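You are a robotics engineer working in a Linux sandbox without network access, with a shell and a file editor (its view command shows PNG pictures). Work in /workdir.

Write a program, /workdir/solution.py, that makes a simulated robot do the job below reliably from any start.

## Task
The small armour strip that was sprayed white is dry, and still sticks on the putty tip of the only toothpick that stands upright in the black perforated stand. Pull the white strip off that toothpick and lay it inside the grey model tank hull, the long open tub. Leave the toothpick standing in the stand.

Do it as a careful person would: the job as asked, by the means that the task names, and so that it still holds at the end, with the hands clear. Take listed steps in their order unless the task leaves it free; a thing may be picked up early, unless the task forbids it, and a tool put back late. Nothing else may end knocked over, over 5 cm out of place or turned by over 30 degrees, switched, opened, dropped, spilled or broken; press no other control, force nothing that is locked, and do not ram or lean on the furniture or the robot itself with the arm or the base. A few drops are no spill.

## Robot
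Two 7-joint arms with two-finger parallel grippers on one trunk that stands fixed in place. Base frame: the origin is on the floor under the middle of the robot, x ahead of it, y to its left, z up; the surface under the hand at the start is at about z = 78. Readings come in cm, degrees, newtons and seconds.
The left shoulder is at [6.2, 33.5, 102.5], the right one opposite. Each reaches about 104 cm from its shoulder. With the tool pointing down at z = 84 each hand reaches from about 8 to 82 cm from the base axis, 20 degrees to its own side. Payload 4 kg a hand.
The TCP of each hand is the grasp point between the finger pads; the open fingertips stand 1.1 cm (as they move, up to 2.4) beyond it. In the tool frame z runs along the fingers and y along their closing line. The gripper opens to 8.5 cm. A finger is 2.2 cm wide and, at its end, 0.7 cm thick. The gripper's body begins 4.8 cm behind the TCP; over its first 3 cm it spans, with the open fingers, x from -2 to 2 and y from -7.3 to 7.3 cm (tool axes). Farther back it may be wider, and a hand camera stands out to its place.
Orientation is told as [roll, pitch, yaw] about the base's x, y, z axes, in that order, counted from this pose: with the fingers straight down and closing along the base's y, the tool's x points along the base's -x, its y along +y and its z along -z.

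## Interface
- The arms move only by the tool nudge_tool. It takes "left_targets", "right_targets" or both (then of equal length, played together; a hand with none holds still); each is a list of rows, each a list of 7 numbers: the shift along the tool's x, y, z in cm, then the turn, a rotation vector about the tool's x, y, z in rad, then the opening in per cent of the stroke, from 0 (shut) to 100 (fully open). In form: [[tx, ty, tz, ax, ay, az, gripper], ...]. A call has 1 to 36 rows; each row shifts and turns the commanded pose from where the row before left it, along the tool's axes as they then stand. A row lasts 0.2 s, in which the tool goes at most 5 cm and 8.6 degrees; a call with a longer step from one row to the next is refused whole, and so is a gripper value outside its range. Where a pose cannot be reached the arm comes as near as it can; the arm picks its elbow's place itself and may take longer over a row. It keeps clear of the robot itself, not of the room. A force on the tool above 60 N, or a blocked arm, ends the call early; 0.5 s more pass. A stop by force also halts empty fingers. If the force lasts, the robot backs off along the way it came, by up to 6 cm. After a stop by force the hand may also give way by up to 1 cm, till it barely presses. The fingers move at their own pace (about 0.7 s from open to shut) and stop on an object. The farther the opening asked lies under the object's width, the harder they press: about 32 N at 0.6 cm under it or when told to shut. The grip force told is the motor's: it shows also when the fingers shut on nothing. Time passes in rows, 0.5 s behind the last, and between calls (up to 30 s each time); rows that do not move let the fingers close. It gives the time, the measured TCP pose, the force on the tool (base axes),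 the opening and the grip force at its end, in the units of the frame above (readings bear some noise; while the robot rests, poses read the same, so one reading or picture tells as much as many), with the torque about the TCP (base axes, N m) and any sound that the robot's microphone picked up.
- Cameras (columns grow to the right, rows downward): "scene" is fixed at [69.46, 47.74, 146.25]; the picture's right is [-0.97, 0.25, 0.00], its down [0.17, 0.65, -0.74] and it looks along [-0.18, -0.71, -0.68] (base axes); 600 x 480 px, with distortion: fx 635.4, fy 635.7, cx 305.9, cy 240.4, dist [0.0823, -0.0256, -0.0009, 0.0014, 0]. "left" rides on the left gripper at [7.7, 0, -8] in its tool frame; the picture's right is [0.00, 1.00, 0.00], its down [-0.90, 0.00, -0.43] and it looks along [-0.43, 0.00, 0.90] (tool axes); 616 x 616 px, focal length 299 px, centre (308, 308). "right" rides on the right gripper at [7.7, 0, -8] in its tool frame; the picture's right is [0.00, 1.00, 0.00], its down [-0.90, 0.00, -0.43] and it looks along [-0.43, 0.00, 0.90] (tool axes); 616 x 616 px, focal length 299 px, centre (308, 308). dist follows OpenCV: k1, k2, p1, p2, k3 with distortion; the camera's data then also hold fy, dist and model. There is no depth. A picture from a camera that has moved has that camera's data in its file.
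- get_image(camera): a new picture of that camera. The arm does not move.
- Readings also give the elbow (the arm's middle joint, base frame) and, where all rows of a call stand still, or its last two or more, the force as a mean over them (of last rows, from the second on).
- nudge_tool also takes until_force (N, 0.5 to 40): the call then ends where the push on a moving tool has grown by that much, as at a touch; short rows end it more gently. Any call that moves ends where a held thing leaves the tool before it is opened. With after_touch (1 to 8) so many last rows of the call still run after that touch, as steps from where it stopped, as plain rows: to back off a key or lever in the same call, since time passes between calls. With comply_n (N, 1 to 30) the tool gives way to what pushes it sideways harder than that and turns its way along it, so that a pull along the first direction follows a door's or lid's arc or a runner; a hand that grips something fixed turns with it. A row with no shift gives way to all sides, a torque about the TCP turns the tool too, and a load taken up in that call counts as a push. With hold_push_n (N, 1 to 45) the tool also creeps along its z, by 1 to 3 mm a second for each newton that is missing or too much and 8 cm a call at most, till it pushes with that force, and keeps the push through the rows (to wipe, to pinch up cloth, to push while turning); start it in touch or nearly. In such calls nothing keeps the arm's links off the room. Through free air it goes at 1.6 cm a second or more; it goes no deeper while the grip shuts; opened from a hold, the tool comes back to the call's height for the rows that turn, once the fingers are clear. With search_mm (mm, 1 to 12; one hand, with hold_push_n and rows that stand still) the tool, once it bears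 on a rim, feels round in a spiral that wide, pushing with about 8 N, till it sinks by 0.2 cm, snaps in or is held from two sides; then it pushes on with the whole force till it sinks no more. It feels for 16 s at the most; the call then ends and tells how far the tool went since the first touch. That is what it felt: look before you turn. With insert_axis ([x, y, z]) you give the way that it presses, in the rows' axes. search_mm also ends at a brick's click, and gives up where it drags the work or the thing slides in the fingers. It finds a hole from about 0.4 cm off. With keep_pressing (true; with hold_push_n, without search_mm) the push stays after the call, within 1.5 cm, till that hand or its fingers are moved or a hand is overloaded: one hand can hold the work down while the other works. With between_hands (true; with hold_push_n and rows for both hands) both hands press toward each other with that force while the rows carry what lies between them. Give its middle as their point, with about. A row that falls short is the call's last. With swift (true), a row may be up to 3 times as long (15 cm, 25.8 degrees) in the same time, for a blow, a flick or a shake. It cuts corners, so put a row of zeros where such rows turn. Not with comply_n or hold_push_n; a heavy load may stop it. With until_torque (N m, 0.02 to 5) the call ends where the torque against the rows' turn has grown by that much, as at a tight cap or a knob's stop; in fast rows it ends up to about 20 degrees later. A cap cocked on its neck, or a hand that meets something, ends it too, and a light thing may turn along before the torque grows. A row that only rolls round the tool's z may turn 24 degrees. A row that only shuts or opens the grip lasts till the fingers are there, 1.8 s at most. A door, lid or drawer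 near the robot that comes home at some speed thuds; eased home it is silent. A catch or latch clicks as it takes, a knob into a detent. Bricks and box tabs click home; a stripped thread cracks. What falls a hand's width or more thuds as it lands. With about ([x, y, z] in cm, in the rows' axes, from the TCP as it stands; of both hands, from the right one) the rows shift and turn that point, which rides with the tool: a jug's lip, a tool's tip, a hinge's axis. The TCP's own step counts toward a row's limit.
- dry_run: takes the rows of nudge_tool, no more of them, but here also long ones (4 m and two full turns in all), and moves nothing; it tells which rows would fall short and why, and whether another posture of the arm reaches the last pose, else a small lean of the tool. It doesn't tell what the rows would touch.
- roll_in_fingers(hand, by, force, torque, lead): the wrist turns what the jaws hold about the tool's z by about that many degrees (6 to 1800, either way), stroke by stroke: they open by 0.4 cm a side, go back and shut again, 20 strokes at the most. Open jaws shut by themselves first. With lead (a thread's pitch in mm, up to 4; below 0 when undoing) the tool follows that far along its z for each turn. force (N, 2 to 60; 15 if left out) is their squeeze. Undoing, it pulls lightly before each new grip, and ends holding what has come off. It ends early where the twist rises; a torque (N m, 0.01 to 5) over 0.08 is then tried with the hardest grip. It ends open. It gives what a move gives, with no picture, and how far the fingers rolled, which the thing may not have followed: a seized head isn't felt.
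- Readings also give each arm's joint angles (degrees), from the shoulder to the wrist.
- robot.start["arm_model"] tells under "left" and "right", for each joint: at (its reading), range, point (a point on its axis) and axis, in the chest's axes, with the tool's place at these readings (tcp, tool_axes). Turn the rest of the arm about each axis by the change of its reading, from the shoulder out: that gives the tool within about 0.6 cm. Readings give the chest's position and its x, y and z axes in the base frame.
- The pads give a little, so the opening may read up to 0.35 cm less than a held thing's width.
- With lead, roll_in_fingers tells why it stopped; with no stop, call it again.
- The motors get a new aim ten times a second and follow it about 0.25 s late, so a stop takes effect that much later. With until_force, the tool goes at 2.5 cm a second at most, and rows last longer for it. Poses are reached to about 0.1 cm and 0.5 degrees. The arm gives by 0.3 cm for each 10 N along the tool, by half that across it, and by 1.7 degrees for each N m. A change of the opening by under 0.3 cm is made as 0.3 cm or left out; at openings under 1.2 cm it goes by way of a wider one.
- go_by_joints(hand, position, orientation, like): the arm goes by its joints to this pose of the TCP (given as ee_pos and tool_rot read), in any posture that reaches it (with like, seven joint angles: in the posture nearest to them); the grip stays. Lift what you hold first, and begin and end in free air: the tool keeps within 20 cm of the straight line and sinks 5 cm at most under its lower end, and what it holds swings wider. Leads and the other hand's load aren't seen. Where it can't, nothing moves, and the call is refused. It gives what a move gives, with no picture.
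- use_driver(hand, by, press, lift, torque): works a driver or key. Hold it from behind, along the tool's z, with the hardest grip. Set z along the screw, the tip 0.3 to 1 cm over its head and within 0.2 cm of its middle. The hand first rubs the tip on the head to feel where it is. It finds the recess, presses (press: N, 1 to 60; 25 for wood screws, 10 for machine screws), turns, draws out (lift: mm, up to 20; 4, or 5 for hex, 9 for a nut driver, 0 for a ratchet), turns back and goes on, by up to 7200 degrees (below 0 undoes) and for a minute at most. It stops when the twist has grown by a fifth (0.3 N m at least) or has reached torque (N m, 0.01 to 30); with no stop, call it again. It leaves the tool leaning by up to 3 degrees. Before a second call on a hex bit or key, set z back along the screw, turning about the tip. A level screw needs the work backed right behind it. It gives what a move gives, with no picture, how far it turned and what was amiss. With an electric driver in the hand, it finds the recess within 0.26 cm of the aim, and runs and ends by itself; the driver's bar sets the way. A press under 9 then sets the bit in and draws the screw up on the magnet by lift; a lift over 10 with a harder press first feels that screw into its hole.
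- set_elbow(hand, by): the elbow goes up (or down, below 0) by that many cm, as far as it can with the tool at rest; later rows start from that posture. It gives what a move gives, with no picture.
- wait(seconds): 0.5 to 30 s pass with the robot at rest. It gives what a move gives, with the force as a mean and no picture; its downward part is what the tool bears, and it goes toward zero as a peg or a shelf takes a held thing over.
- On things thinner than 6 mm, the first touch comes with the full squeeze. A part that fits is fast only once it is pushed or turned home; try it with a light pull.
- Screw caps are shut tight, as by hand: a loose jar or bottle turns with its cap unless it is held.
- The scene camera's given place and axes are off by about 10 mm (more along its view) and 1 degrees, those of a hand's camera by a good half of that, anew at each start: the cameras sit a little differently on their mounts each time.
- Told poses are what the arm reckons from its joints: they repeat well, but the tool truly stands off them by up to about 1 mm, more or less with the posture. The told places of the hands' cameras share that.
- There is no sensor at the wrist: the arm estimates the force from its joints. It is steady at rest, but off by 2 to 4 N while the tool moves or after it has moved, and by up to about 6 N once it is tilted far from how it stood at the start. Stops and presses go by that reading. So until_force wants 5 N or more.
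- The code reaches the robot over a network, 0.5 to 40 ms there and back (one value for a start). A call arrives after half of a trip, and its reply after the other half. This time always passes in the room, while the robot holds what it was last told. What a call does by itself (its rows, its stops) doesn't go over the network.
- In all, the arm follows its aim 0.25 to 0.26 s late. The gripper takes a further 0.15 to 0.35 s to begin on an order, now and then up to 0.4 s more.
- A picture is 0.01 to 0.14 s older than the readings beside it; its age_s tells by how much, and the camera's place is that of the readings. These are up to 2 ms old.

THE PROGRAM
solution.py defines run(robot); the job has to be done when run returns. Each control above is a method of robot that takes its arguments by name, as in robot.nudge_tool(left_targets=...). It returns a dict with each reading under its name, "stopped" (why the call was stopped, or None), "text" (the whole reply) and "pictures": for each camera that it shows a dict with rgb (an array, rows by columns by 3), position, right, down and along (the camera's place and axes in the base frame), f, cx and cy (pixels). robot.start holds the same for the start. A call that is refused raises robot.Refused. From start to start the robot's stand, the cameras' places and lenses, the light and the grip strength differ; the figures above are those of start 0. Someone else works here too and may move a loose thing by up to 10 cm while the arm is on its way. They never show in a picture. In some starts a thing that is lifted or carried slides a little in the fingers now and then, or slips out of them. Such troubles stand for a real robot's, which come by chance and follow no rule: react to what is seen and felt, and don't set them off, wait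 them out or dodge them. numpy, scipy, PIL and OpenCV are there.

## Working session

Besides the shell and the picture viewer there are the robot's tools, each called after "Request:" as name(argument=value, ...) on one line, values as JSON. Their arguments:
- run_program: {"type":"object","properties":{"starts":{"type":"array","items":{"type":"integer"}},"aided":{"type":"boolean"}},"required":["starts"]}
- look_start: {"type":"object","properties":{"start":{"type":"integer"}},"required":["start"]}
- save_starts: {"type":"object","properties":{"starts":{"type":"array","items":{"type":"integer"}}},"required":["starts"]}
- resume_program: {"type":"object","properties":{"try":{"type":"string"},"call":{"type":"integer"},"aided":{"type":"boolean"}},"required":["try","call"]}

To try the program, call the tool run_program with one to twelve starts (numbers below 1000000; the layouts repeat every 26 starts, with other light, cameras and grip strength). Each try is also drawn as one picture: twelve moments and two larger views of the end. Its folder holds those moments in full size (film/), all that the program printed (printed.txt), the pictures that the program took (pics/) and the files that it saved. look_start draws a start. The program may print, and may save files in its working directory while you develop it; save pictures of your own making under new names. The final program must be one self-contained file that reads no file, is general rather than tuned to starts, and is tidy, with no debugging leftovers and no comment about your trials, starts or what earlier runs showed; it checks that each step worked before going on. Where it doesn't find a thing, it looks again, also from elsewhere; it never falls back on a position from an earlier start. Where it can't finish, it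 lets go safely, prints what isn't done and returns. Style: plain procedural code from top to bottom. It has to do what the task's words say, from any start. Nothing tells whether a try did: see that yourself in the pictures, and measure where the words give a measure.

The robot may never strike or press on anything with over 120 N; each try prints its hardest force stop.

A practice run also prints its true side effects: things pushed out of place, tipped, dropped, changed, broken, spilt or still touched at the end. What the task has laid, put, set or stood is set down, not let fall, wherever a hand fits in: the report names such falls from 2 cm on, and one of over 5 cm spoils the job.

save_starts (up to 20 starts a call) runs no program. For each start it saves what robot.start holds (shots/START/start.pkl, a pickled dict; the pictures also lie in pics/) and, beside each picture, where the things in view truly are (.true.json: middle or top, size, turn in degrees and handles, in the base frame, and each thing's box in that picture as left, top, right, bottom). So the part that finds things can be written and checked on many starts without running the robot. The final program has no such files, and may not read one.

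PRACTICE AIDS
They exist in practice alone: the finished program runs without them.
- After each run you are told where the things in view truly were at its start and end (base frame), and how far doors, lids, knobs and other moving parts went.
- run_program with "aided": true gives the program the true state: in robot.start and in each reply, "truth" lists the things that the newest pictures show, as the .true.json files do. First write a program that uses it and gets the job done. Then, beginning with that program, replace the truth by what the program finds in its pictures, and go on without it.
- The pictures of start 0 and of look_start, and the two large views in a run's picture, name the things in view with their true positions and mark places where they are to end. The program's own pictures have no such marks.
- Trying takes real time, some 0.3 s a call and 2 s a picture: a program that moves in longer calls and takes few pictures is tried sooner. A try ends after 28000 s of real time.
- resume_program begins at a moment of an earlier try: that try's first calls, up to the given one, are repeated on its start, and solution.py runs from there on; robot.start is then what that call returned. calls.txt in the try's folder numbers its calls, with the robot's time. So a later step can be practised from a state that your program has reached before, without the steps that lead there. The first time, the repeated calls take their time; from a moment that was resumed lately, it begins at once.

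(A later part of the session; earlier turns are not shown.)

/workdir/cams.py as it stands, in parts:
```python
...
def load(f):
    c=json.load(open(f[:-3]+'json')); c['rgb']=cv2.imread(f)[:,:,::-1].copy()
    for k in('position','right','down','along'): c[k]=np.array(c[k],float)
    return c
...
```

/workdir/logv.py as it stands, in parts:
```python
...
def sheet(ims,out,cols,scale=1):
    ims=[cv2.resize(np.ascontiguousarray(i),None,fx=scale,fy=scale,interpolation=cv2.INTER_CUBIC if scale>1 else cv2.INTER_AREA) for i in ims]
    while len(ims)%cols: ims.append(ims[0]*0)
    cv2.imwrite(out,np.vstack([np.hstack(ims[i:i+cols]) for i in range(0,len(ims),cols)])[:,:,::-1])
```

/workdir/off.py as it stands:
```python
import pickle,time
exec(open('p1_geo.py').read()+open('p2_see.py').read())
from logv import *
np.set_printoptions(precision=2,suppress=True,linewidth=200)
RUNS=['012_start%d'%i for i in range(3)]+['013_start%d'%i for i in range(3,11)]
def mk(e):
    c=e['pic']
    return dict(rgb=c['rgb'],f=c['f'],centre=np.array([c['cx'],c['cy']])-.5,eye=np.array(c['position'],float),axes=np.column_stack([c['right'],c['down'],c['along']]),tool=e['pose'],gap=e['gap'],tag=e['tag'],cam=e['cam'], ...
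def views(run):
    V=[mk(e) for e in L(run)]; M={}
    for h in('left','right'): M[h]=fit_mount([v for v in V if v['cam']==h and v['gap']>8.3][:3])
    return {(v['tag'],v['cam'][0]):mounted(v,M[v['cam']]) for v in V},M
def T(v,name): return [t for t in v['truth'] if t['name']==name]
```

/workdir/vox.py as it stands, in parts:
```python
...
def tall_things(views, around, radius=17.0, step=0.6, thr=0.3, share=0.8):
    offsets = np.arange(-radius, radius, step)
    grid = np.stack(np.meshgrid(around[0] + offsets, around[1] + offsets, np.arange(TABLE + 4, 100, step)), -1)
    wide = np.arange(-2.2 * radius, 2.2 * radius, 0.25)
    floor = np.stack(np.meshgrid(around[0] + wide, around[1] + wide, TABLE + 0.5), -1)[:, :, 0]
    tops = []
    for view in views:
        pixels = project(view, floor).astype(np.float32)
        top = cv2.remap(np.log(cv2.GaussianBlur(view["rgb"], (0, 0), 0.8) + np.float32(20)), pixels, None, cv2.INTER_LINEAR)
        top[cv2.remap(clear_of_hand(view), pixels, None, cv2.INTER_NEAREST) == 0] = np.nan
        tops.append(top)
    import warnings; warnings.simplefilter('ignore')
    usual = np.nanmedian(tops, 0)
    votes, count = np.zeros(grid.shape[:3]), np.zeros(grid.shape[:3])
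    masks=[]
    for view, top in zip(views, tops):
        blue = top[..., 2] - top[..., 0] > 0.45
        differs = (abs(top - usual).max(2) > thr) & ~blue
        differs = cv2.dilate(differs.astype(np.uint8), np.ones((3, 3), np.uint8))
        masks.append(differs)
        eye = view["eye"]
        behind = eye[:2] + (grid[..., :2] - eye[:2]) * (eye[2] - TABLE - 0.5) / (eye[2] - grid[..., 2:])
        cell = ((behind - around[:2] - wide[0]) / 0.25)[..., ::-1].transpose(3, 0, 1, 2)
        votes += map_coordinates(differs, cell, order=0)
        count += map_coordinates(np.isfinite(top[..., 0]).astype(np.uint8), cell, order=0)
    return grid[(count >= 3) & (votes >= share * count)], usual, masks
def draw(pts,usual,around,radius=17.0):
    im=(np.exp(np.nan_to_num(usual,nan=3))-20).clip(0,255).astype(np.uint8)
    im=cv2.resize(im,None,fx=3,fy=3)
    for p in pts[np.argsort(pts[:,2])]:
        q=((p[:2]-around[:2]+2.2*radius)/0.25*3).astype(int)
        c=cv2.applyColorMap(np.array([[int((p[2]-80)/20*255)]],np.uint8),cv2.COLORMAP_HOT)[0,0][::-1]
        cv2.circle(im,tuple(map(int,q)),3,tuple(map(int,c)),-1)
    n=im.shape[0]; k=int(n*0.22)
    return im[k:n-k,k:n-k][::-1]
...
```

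View /workdir/m1.png

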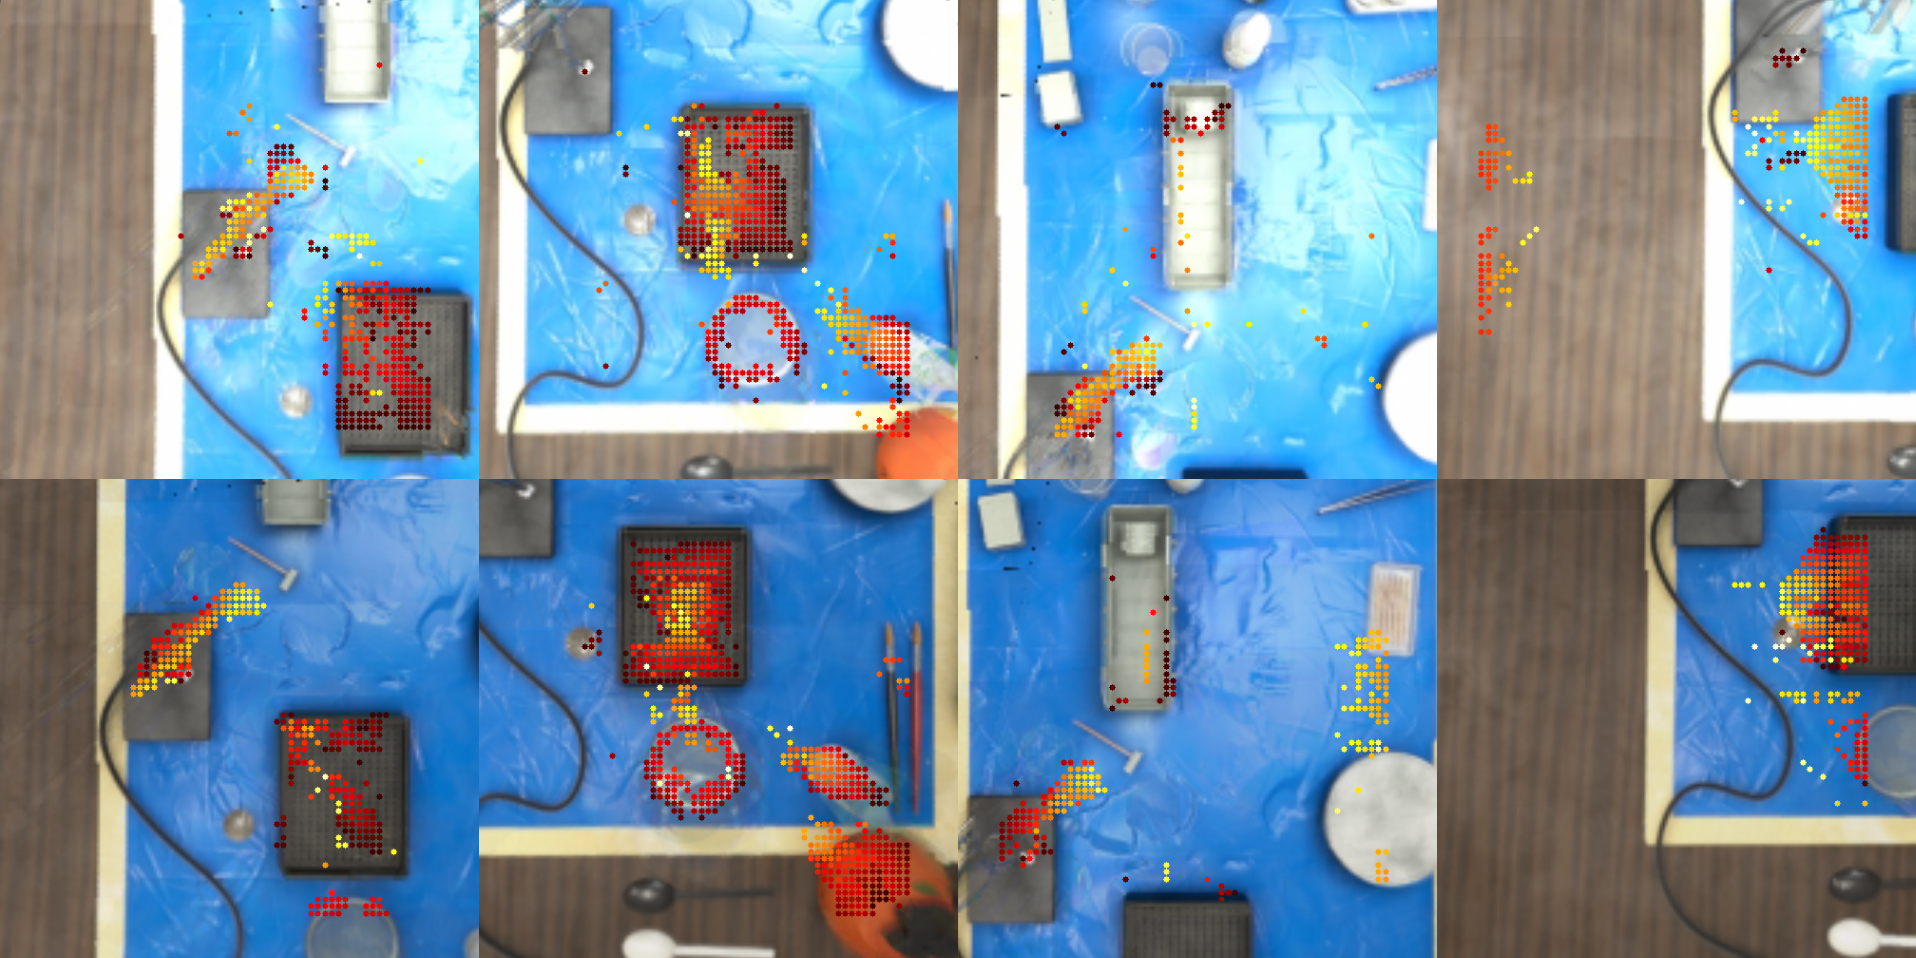

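```bash
cd /workdir && python - <<'EOF'
s=open('vox.py').read()
s=s.replace("cv2.GaussianBlur(view[\"rgb\"], (0, 0), 0.8) + np.float32(20)","cv2.GaussianBlur(view[\"rgb\"], (0, 0), 1.0) + np.float32(50)")
s=s.replace("np.exp(np.nan_to_num(usual,nan=3))-20","np.exp(np.nan_to_num(usual,nan=3))-50")
s=s.replace("> 0.45","> 0.35")
s=s.replace("    votes, count =","    k=np.ones((5,5),np.uint8); low,high=cv2.erode(usual,k),cv2.dilate(usual,k)\n    votes, count =")
s=s.replace("(abs(top - usual).max(2) > thr)","(np.maximum(top-high,low-top).max(2) > thr)")
s=s.replace("thr=0.3","thr=0.15")
s=s.replace("    return grid[(count >= 3) & (votes >= share * count)], usual, masks","""    lumps = label((count >= 4) & (votes >= share * count), np.ones((3,3,3)))[0]
    return grid[(lumps>0) & (np.bincount(lumps.ravel())[lumps] >= 12)], usual, masks""")
open('vox.py','w').write(s)
EOF
python vox.py
```

```text
657 0.22187399864196777
1010 0.18071866035461426
468 0.18578362464904785
51 0.18059515953063965
370 0.18200969696044922
1196 0.18231415748596191
230 0.18064522743225098
288 0.18043184280395508
```

View /workdir/m1.png

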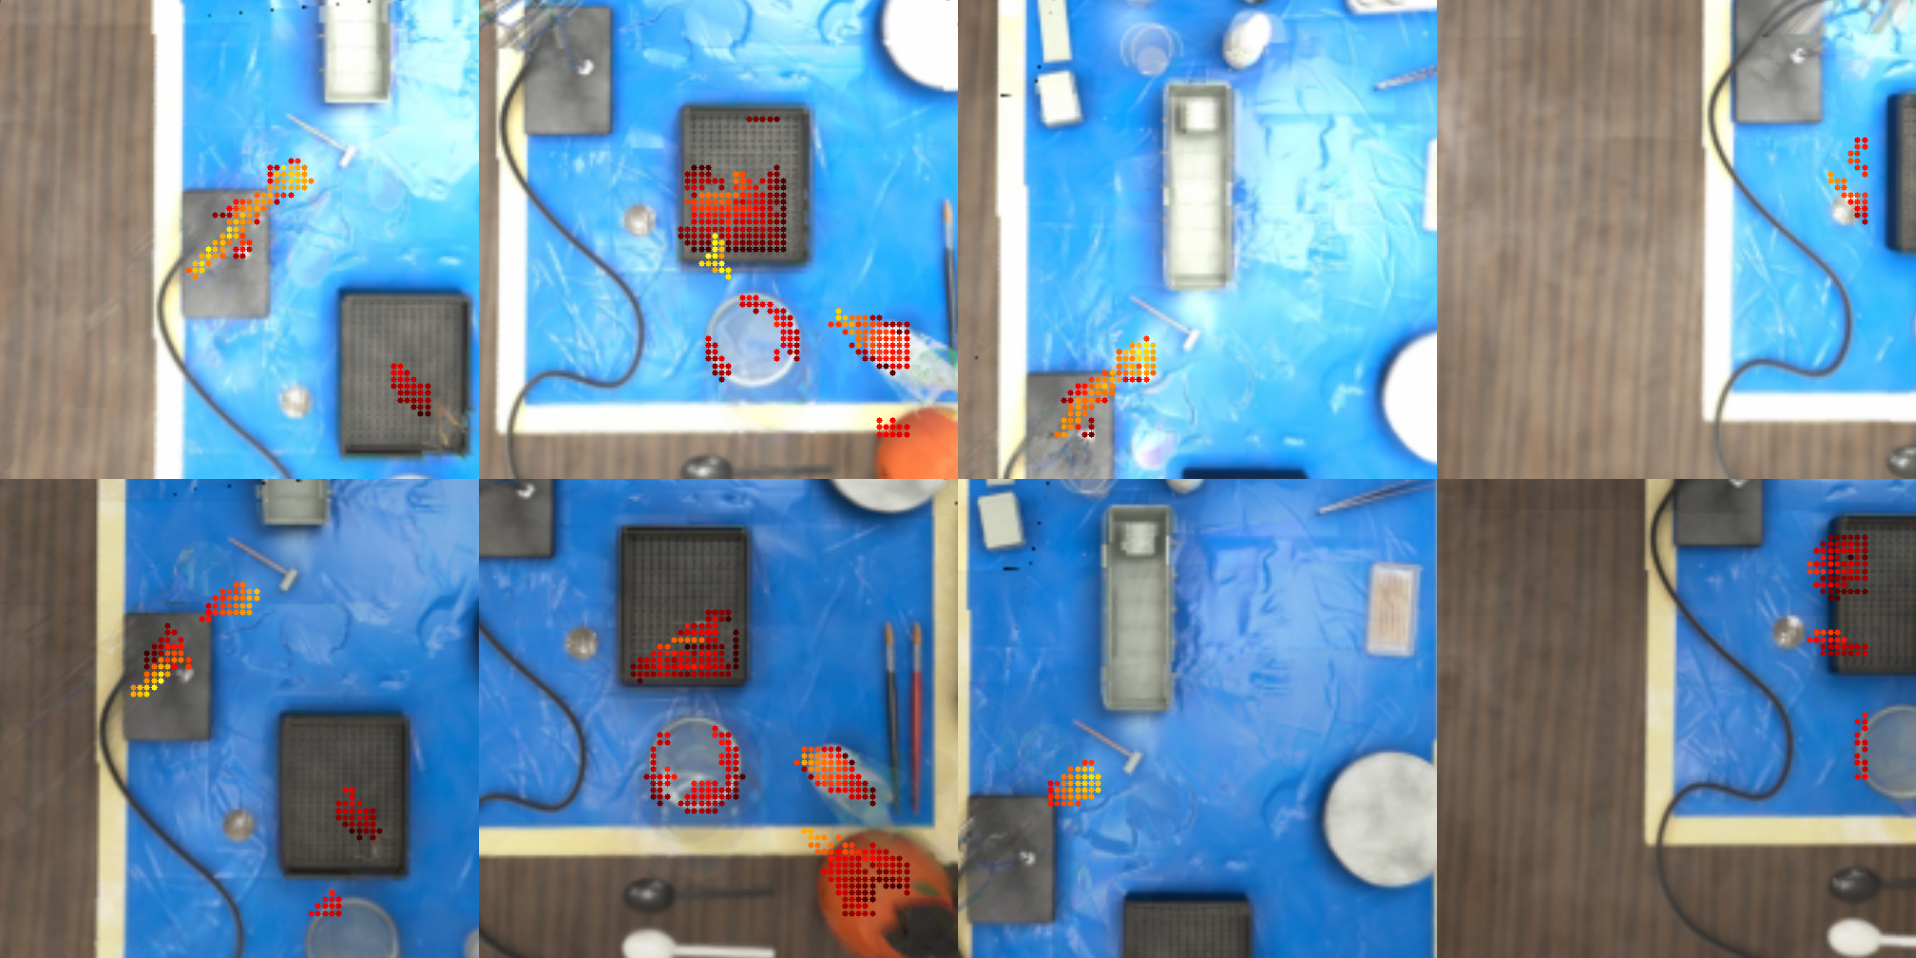

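```bash
cd /workdir && python - <<'EOF'
exec(open('vox.py').read().split("if __name__")[0])
ims=[]
for run in('027_start9','027_start11'):
    V=[v for v in L(run) if v['by']=='run']
    around=np.array([70,-24.])
    near=sorted(V,key=lambda v:np.linalg.norm(v['eye'][:2]-around-[0,4]))[:6]
    pts,usual,masks=tall_things(near,around)
    ims+=[cv2.resize(v['rgb'],(300,300)) for v in near]
    ims+=[cv2.resize(np.dstack([m*255]*3)[::-1].copy(),(300,300)) for m in masks]
sheet(ims,'m1.png',6)
EOF
```

```text
(no output)
```

View /workdir/m1.png

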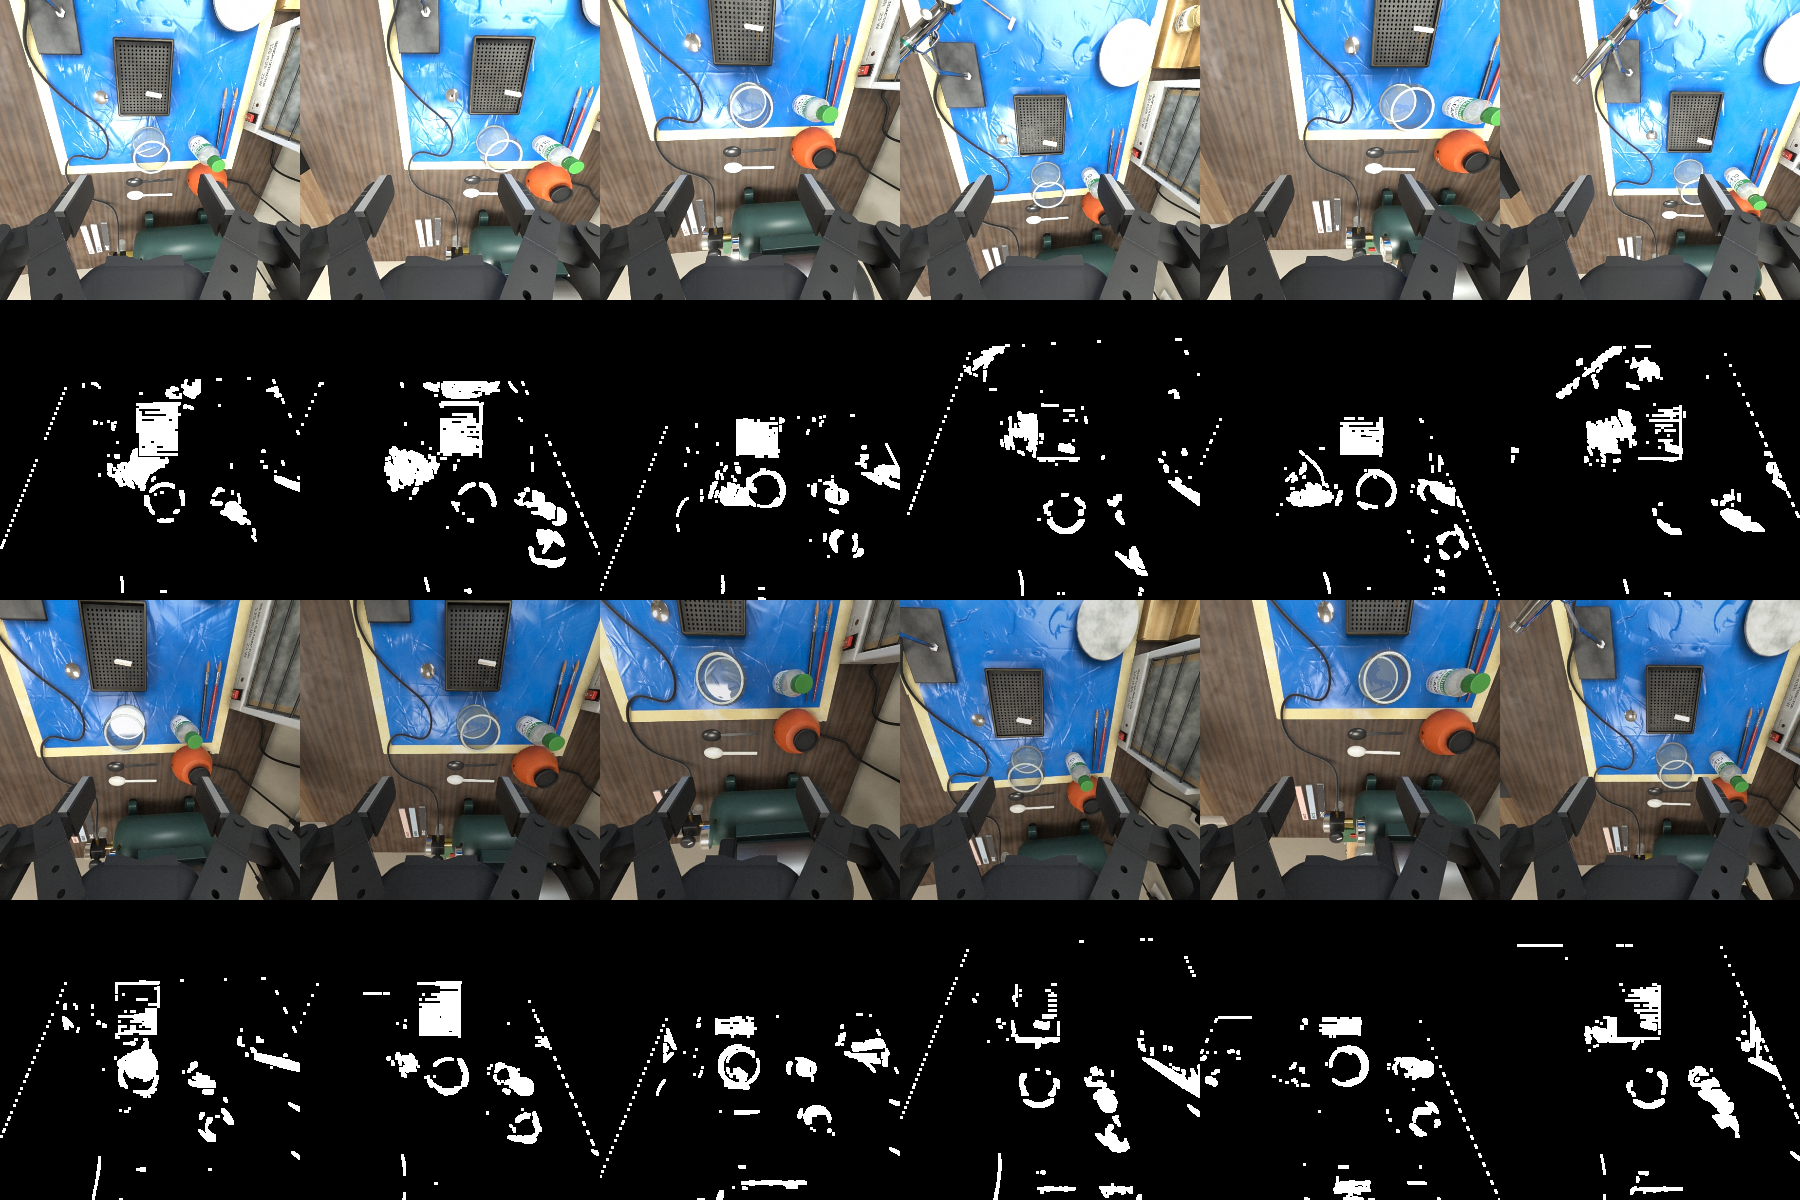

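```bash
cd /workdir && python - <<'EOF'
s=open('vox.py').read()
s=s.replace("cv2.GaussianBlur(view[\"rgb\"], (0, 0), 1.0)","cv2.morphologyEx(view['rgb'],cv2.MORPH_CLOSE,np.ones((6,6)))")
s=s.replace("k=np.ones((5,5),np.uint8)","k=np.ones((3,3),np.uint8)")
open('vox.py','w').write(s)
EOF
python vox.py
```

```text
616 0.27021050453186035
519 0.23889827728271484
406 0.22780966758728027
0 0.21596598625183105
402 0.23220324516296387
1119 0.22345900535583496
302 0.22805070877075195
33 0.2253105640411377
```

View /workdir/m1.png

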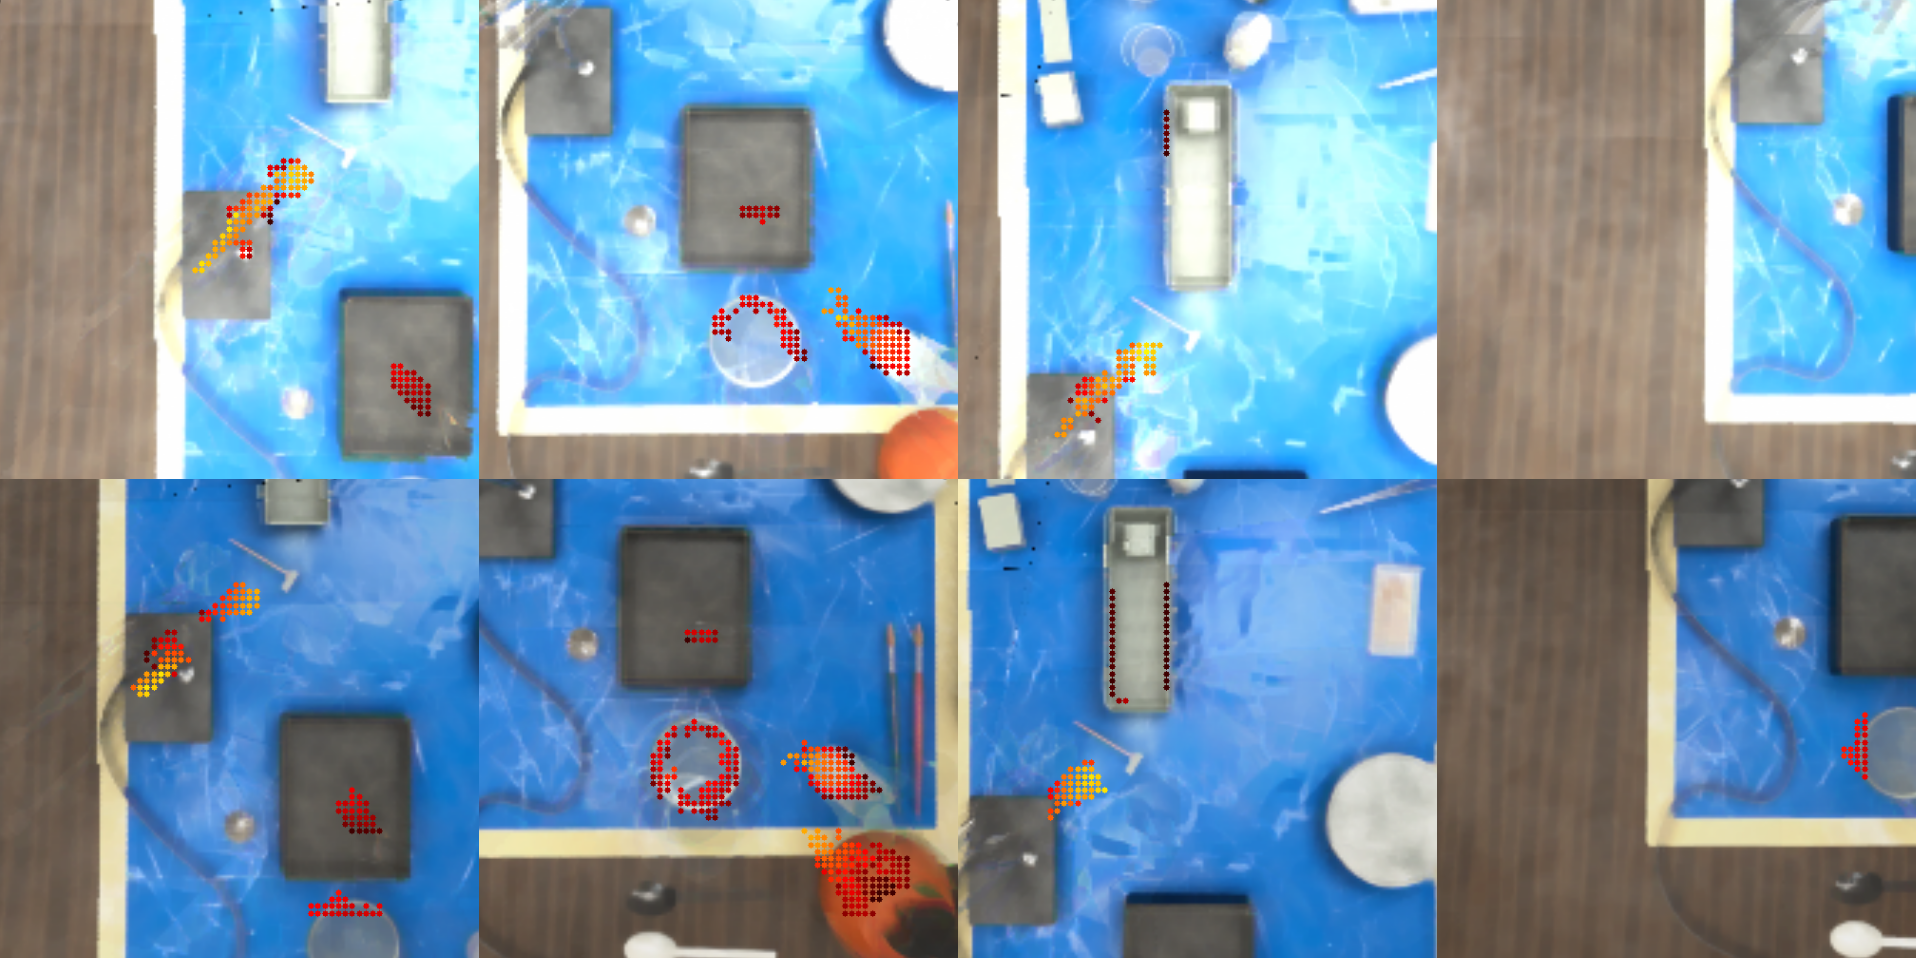

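```bash
cd /workdir && python - <<'EOF'
import json,glob,pickle,numpy as np
seen={}
for f in glob.glob('shots/0/pics/*.true.json'):
    for t in json.load(open(f))['things']:
        if 'size' in t: seen.setdefault((t['name'],tuple(t['centre'])),t)
for (n,c),t in seen.items():
    if any(k in n for k in('stand','pot','compress','turntable','holder','table','lamp','shaker')): print(n,c,t['size'],t.get('foot_top_z'))
s=pickle.load(open('shots/0/start.pkl','rb'))
m=s['arm_model']['right']
print([(j['at'],j['range']) for j in m['joints']] if isinstance(m,dict) and 'joints' in m else m)
EOF
```

```text
airbrush holder (57.7, -8.6, 85.2) [12.9, 9.4, 14.3] [78.1, 92.3]
spray-out pot (73.0, -33.0, 82.3) [8.4, 8.4, 8.4] [78.1, 86.5]
perforated parts stand (72.0, -19.4, 79.2) [13.7, 10.9, 2.2] [78.1, 80.3]
{'at': [-28.74, 30.13, -66.07, 82.28, 27.42, 85.16, 143.47], 'range': [[-175.0, 175.0], [-126.0, 126.0], [-175.0, 175.0], [2.0, 145.0], [-175.0, 175.0], [-117.0, 117.0], [-175.0, 175.0]], 'point': [[6.0, -33.0, -12.84], [5.74, -33.47, 0.0], [14.69, -39.11, 18.2], [23.64, -43.72, 36.68], [39.98, -30.85, 35.19], [48.44, -24.54, 34.28], [48.41, -24.54, 17.54]], 'axis': [[0.0, 0.0, 1.0], [0.4809, 0.8768, 0.0], [-0.4401, 0.2414, -0.8649], [-0.4981, 0.7358, 0.4588], [-0.7994, -0.5946, 0.0856], [-0.5968, 0.8024, -0.0001], [0.001, 0.0008, 1.0]], 'slides': [False, False, False, False, False, False, False], 'tcp': [48.4, -24.55, 3.33], 'tool_axes': [[-1.0, -0.002, 0.001], [-0.002, 1.0, -0.0008], [-0.001, -0.0008, -1.0]]}
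```

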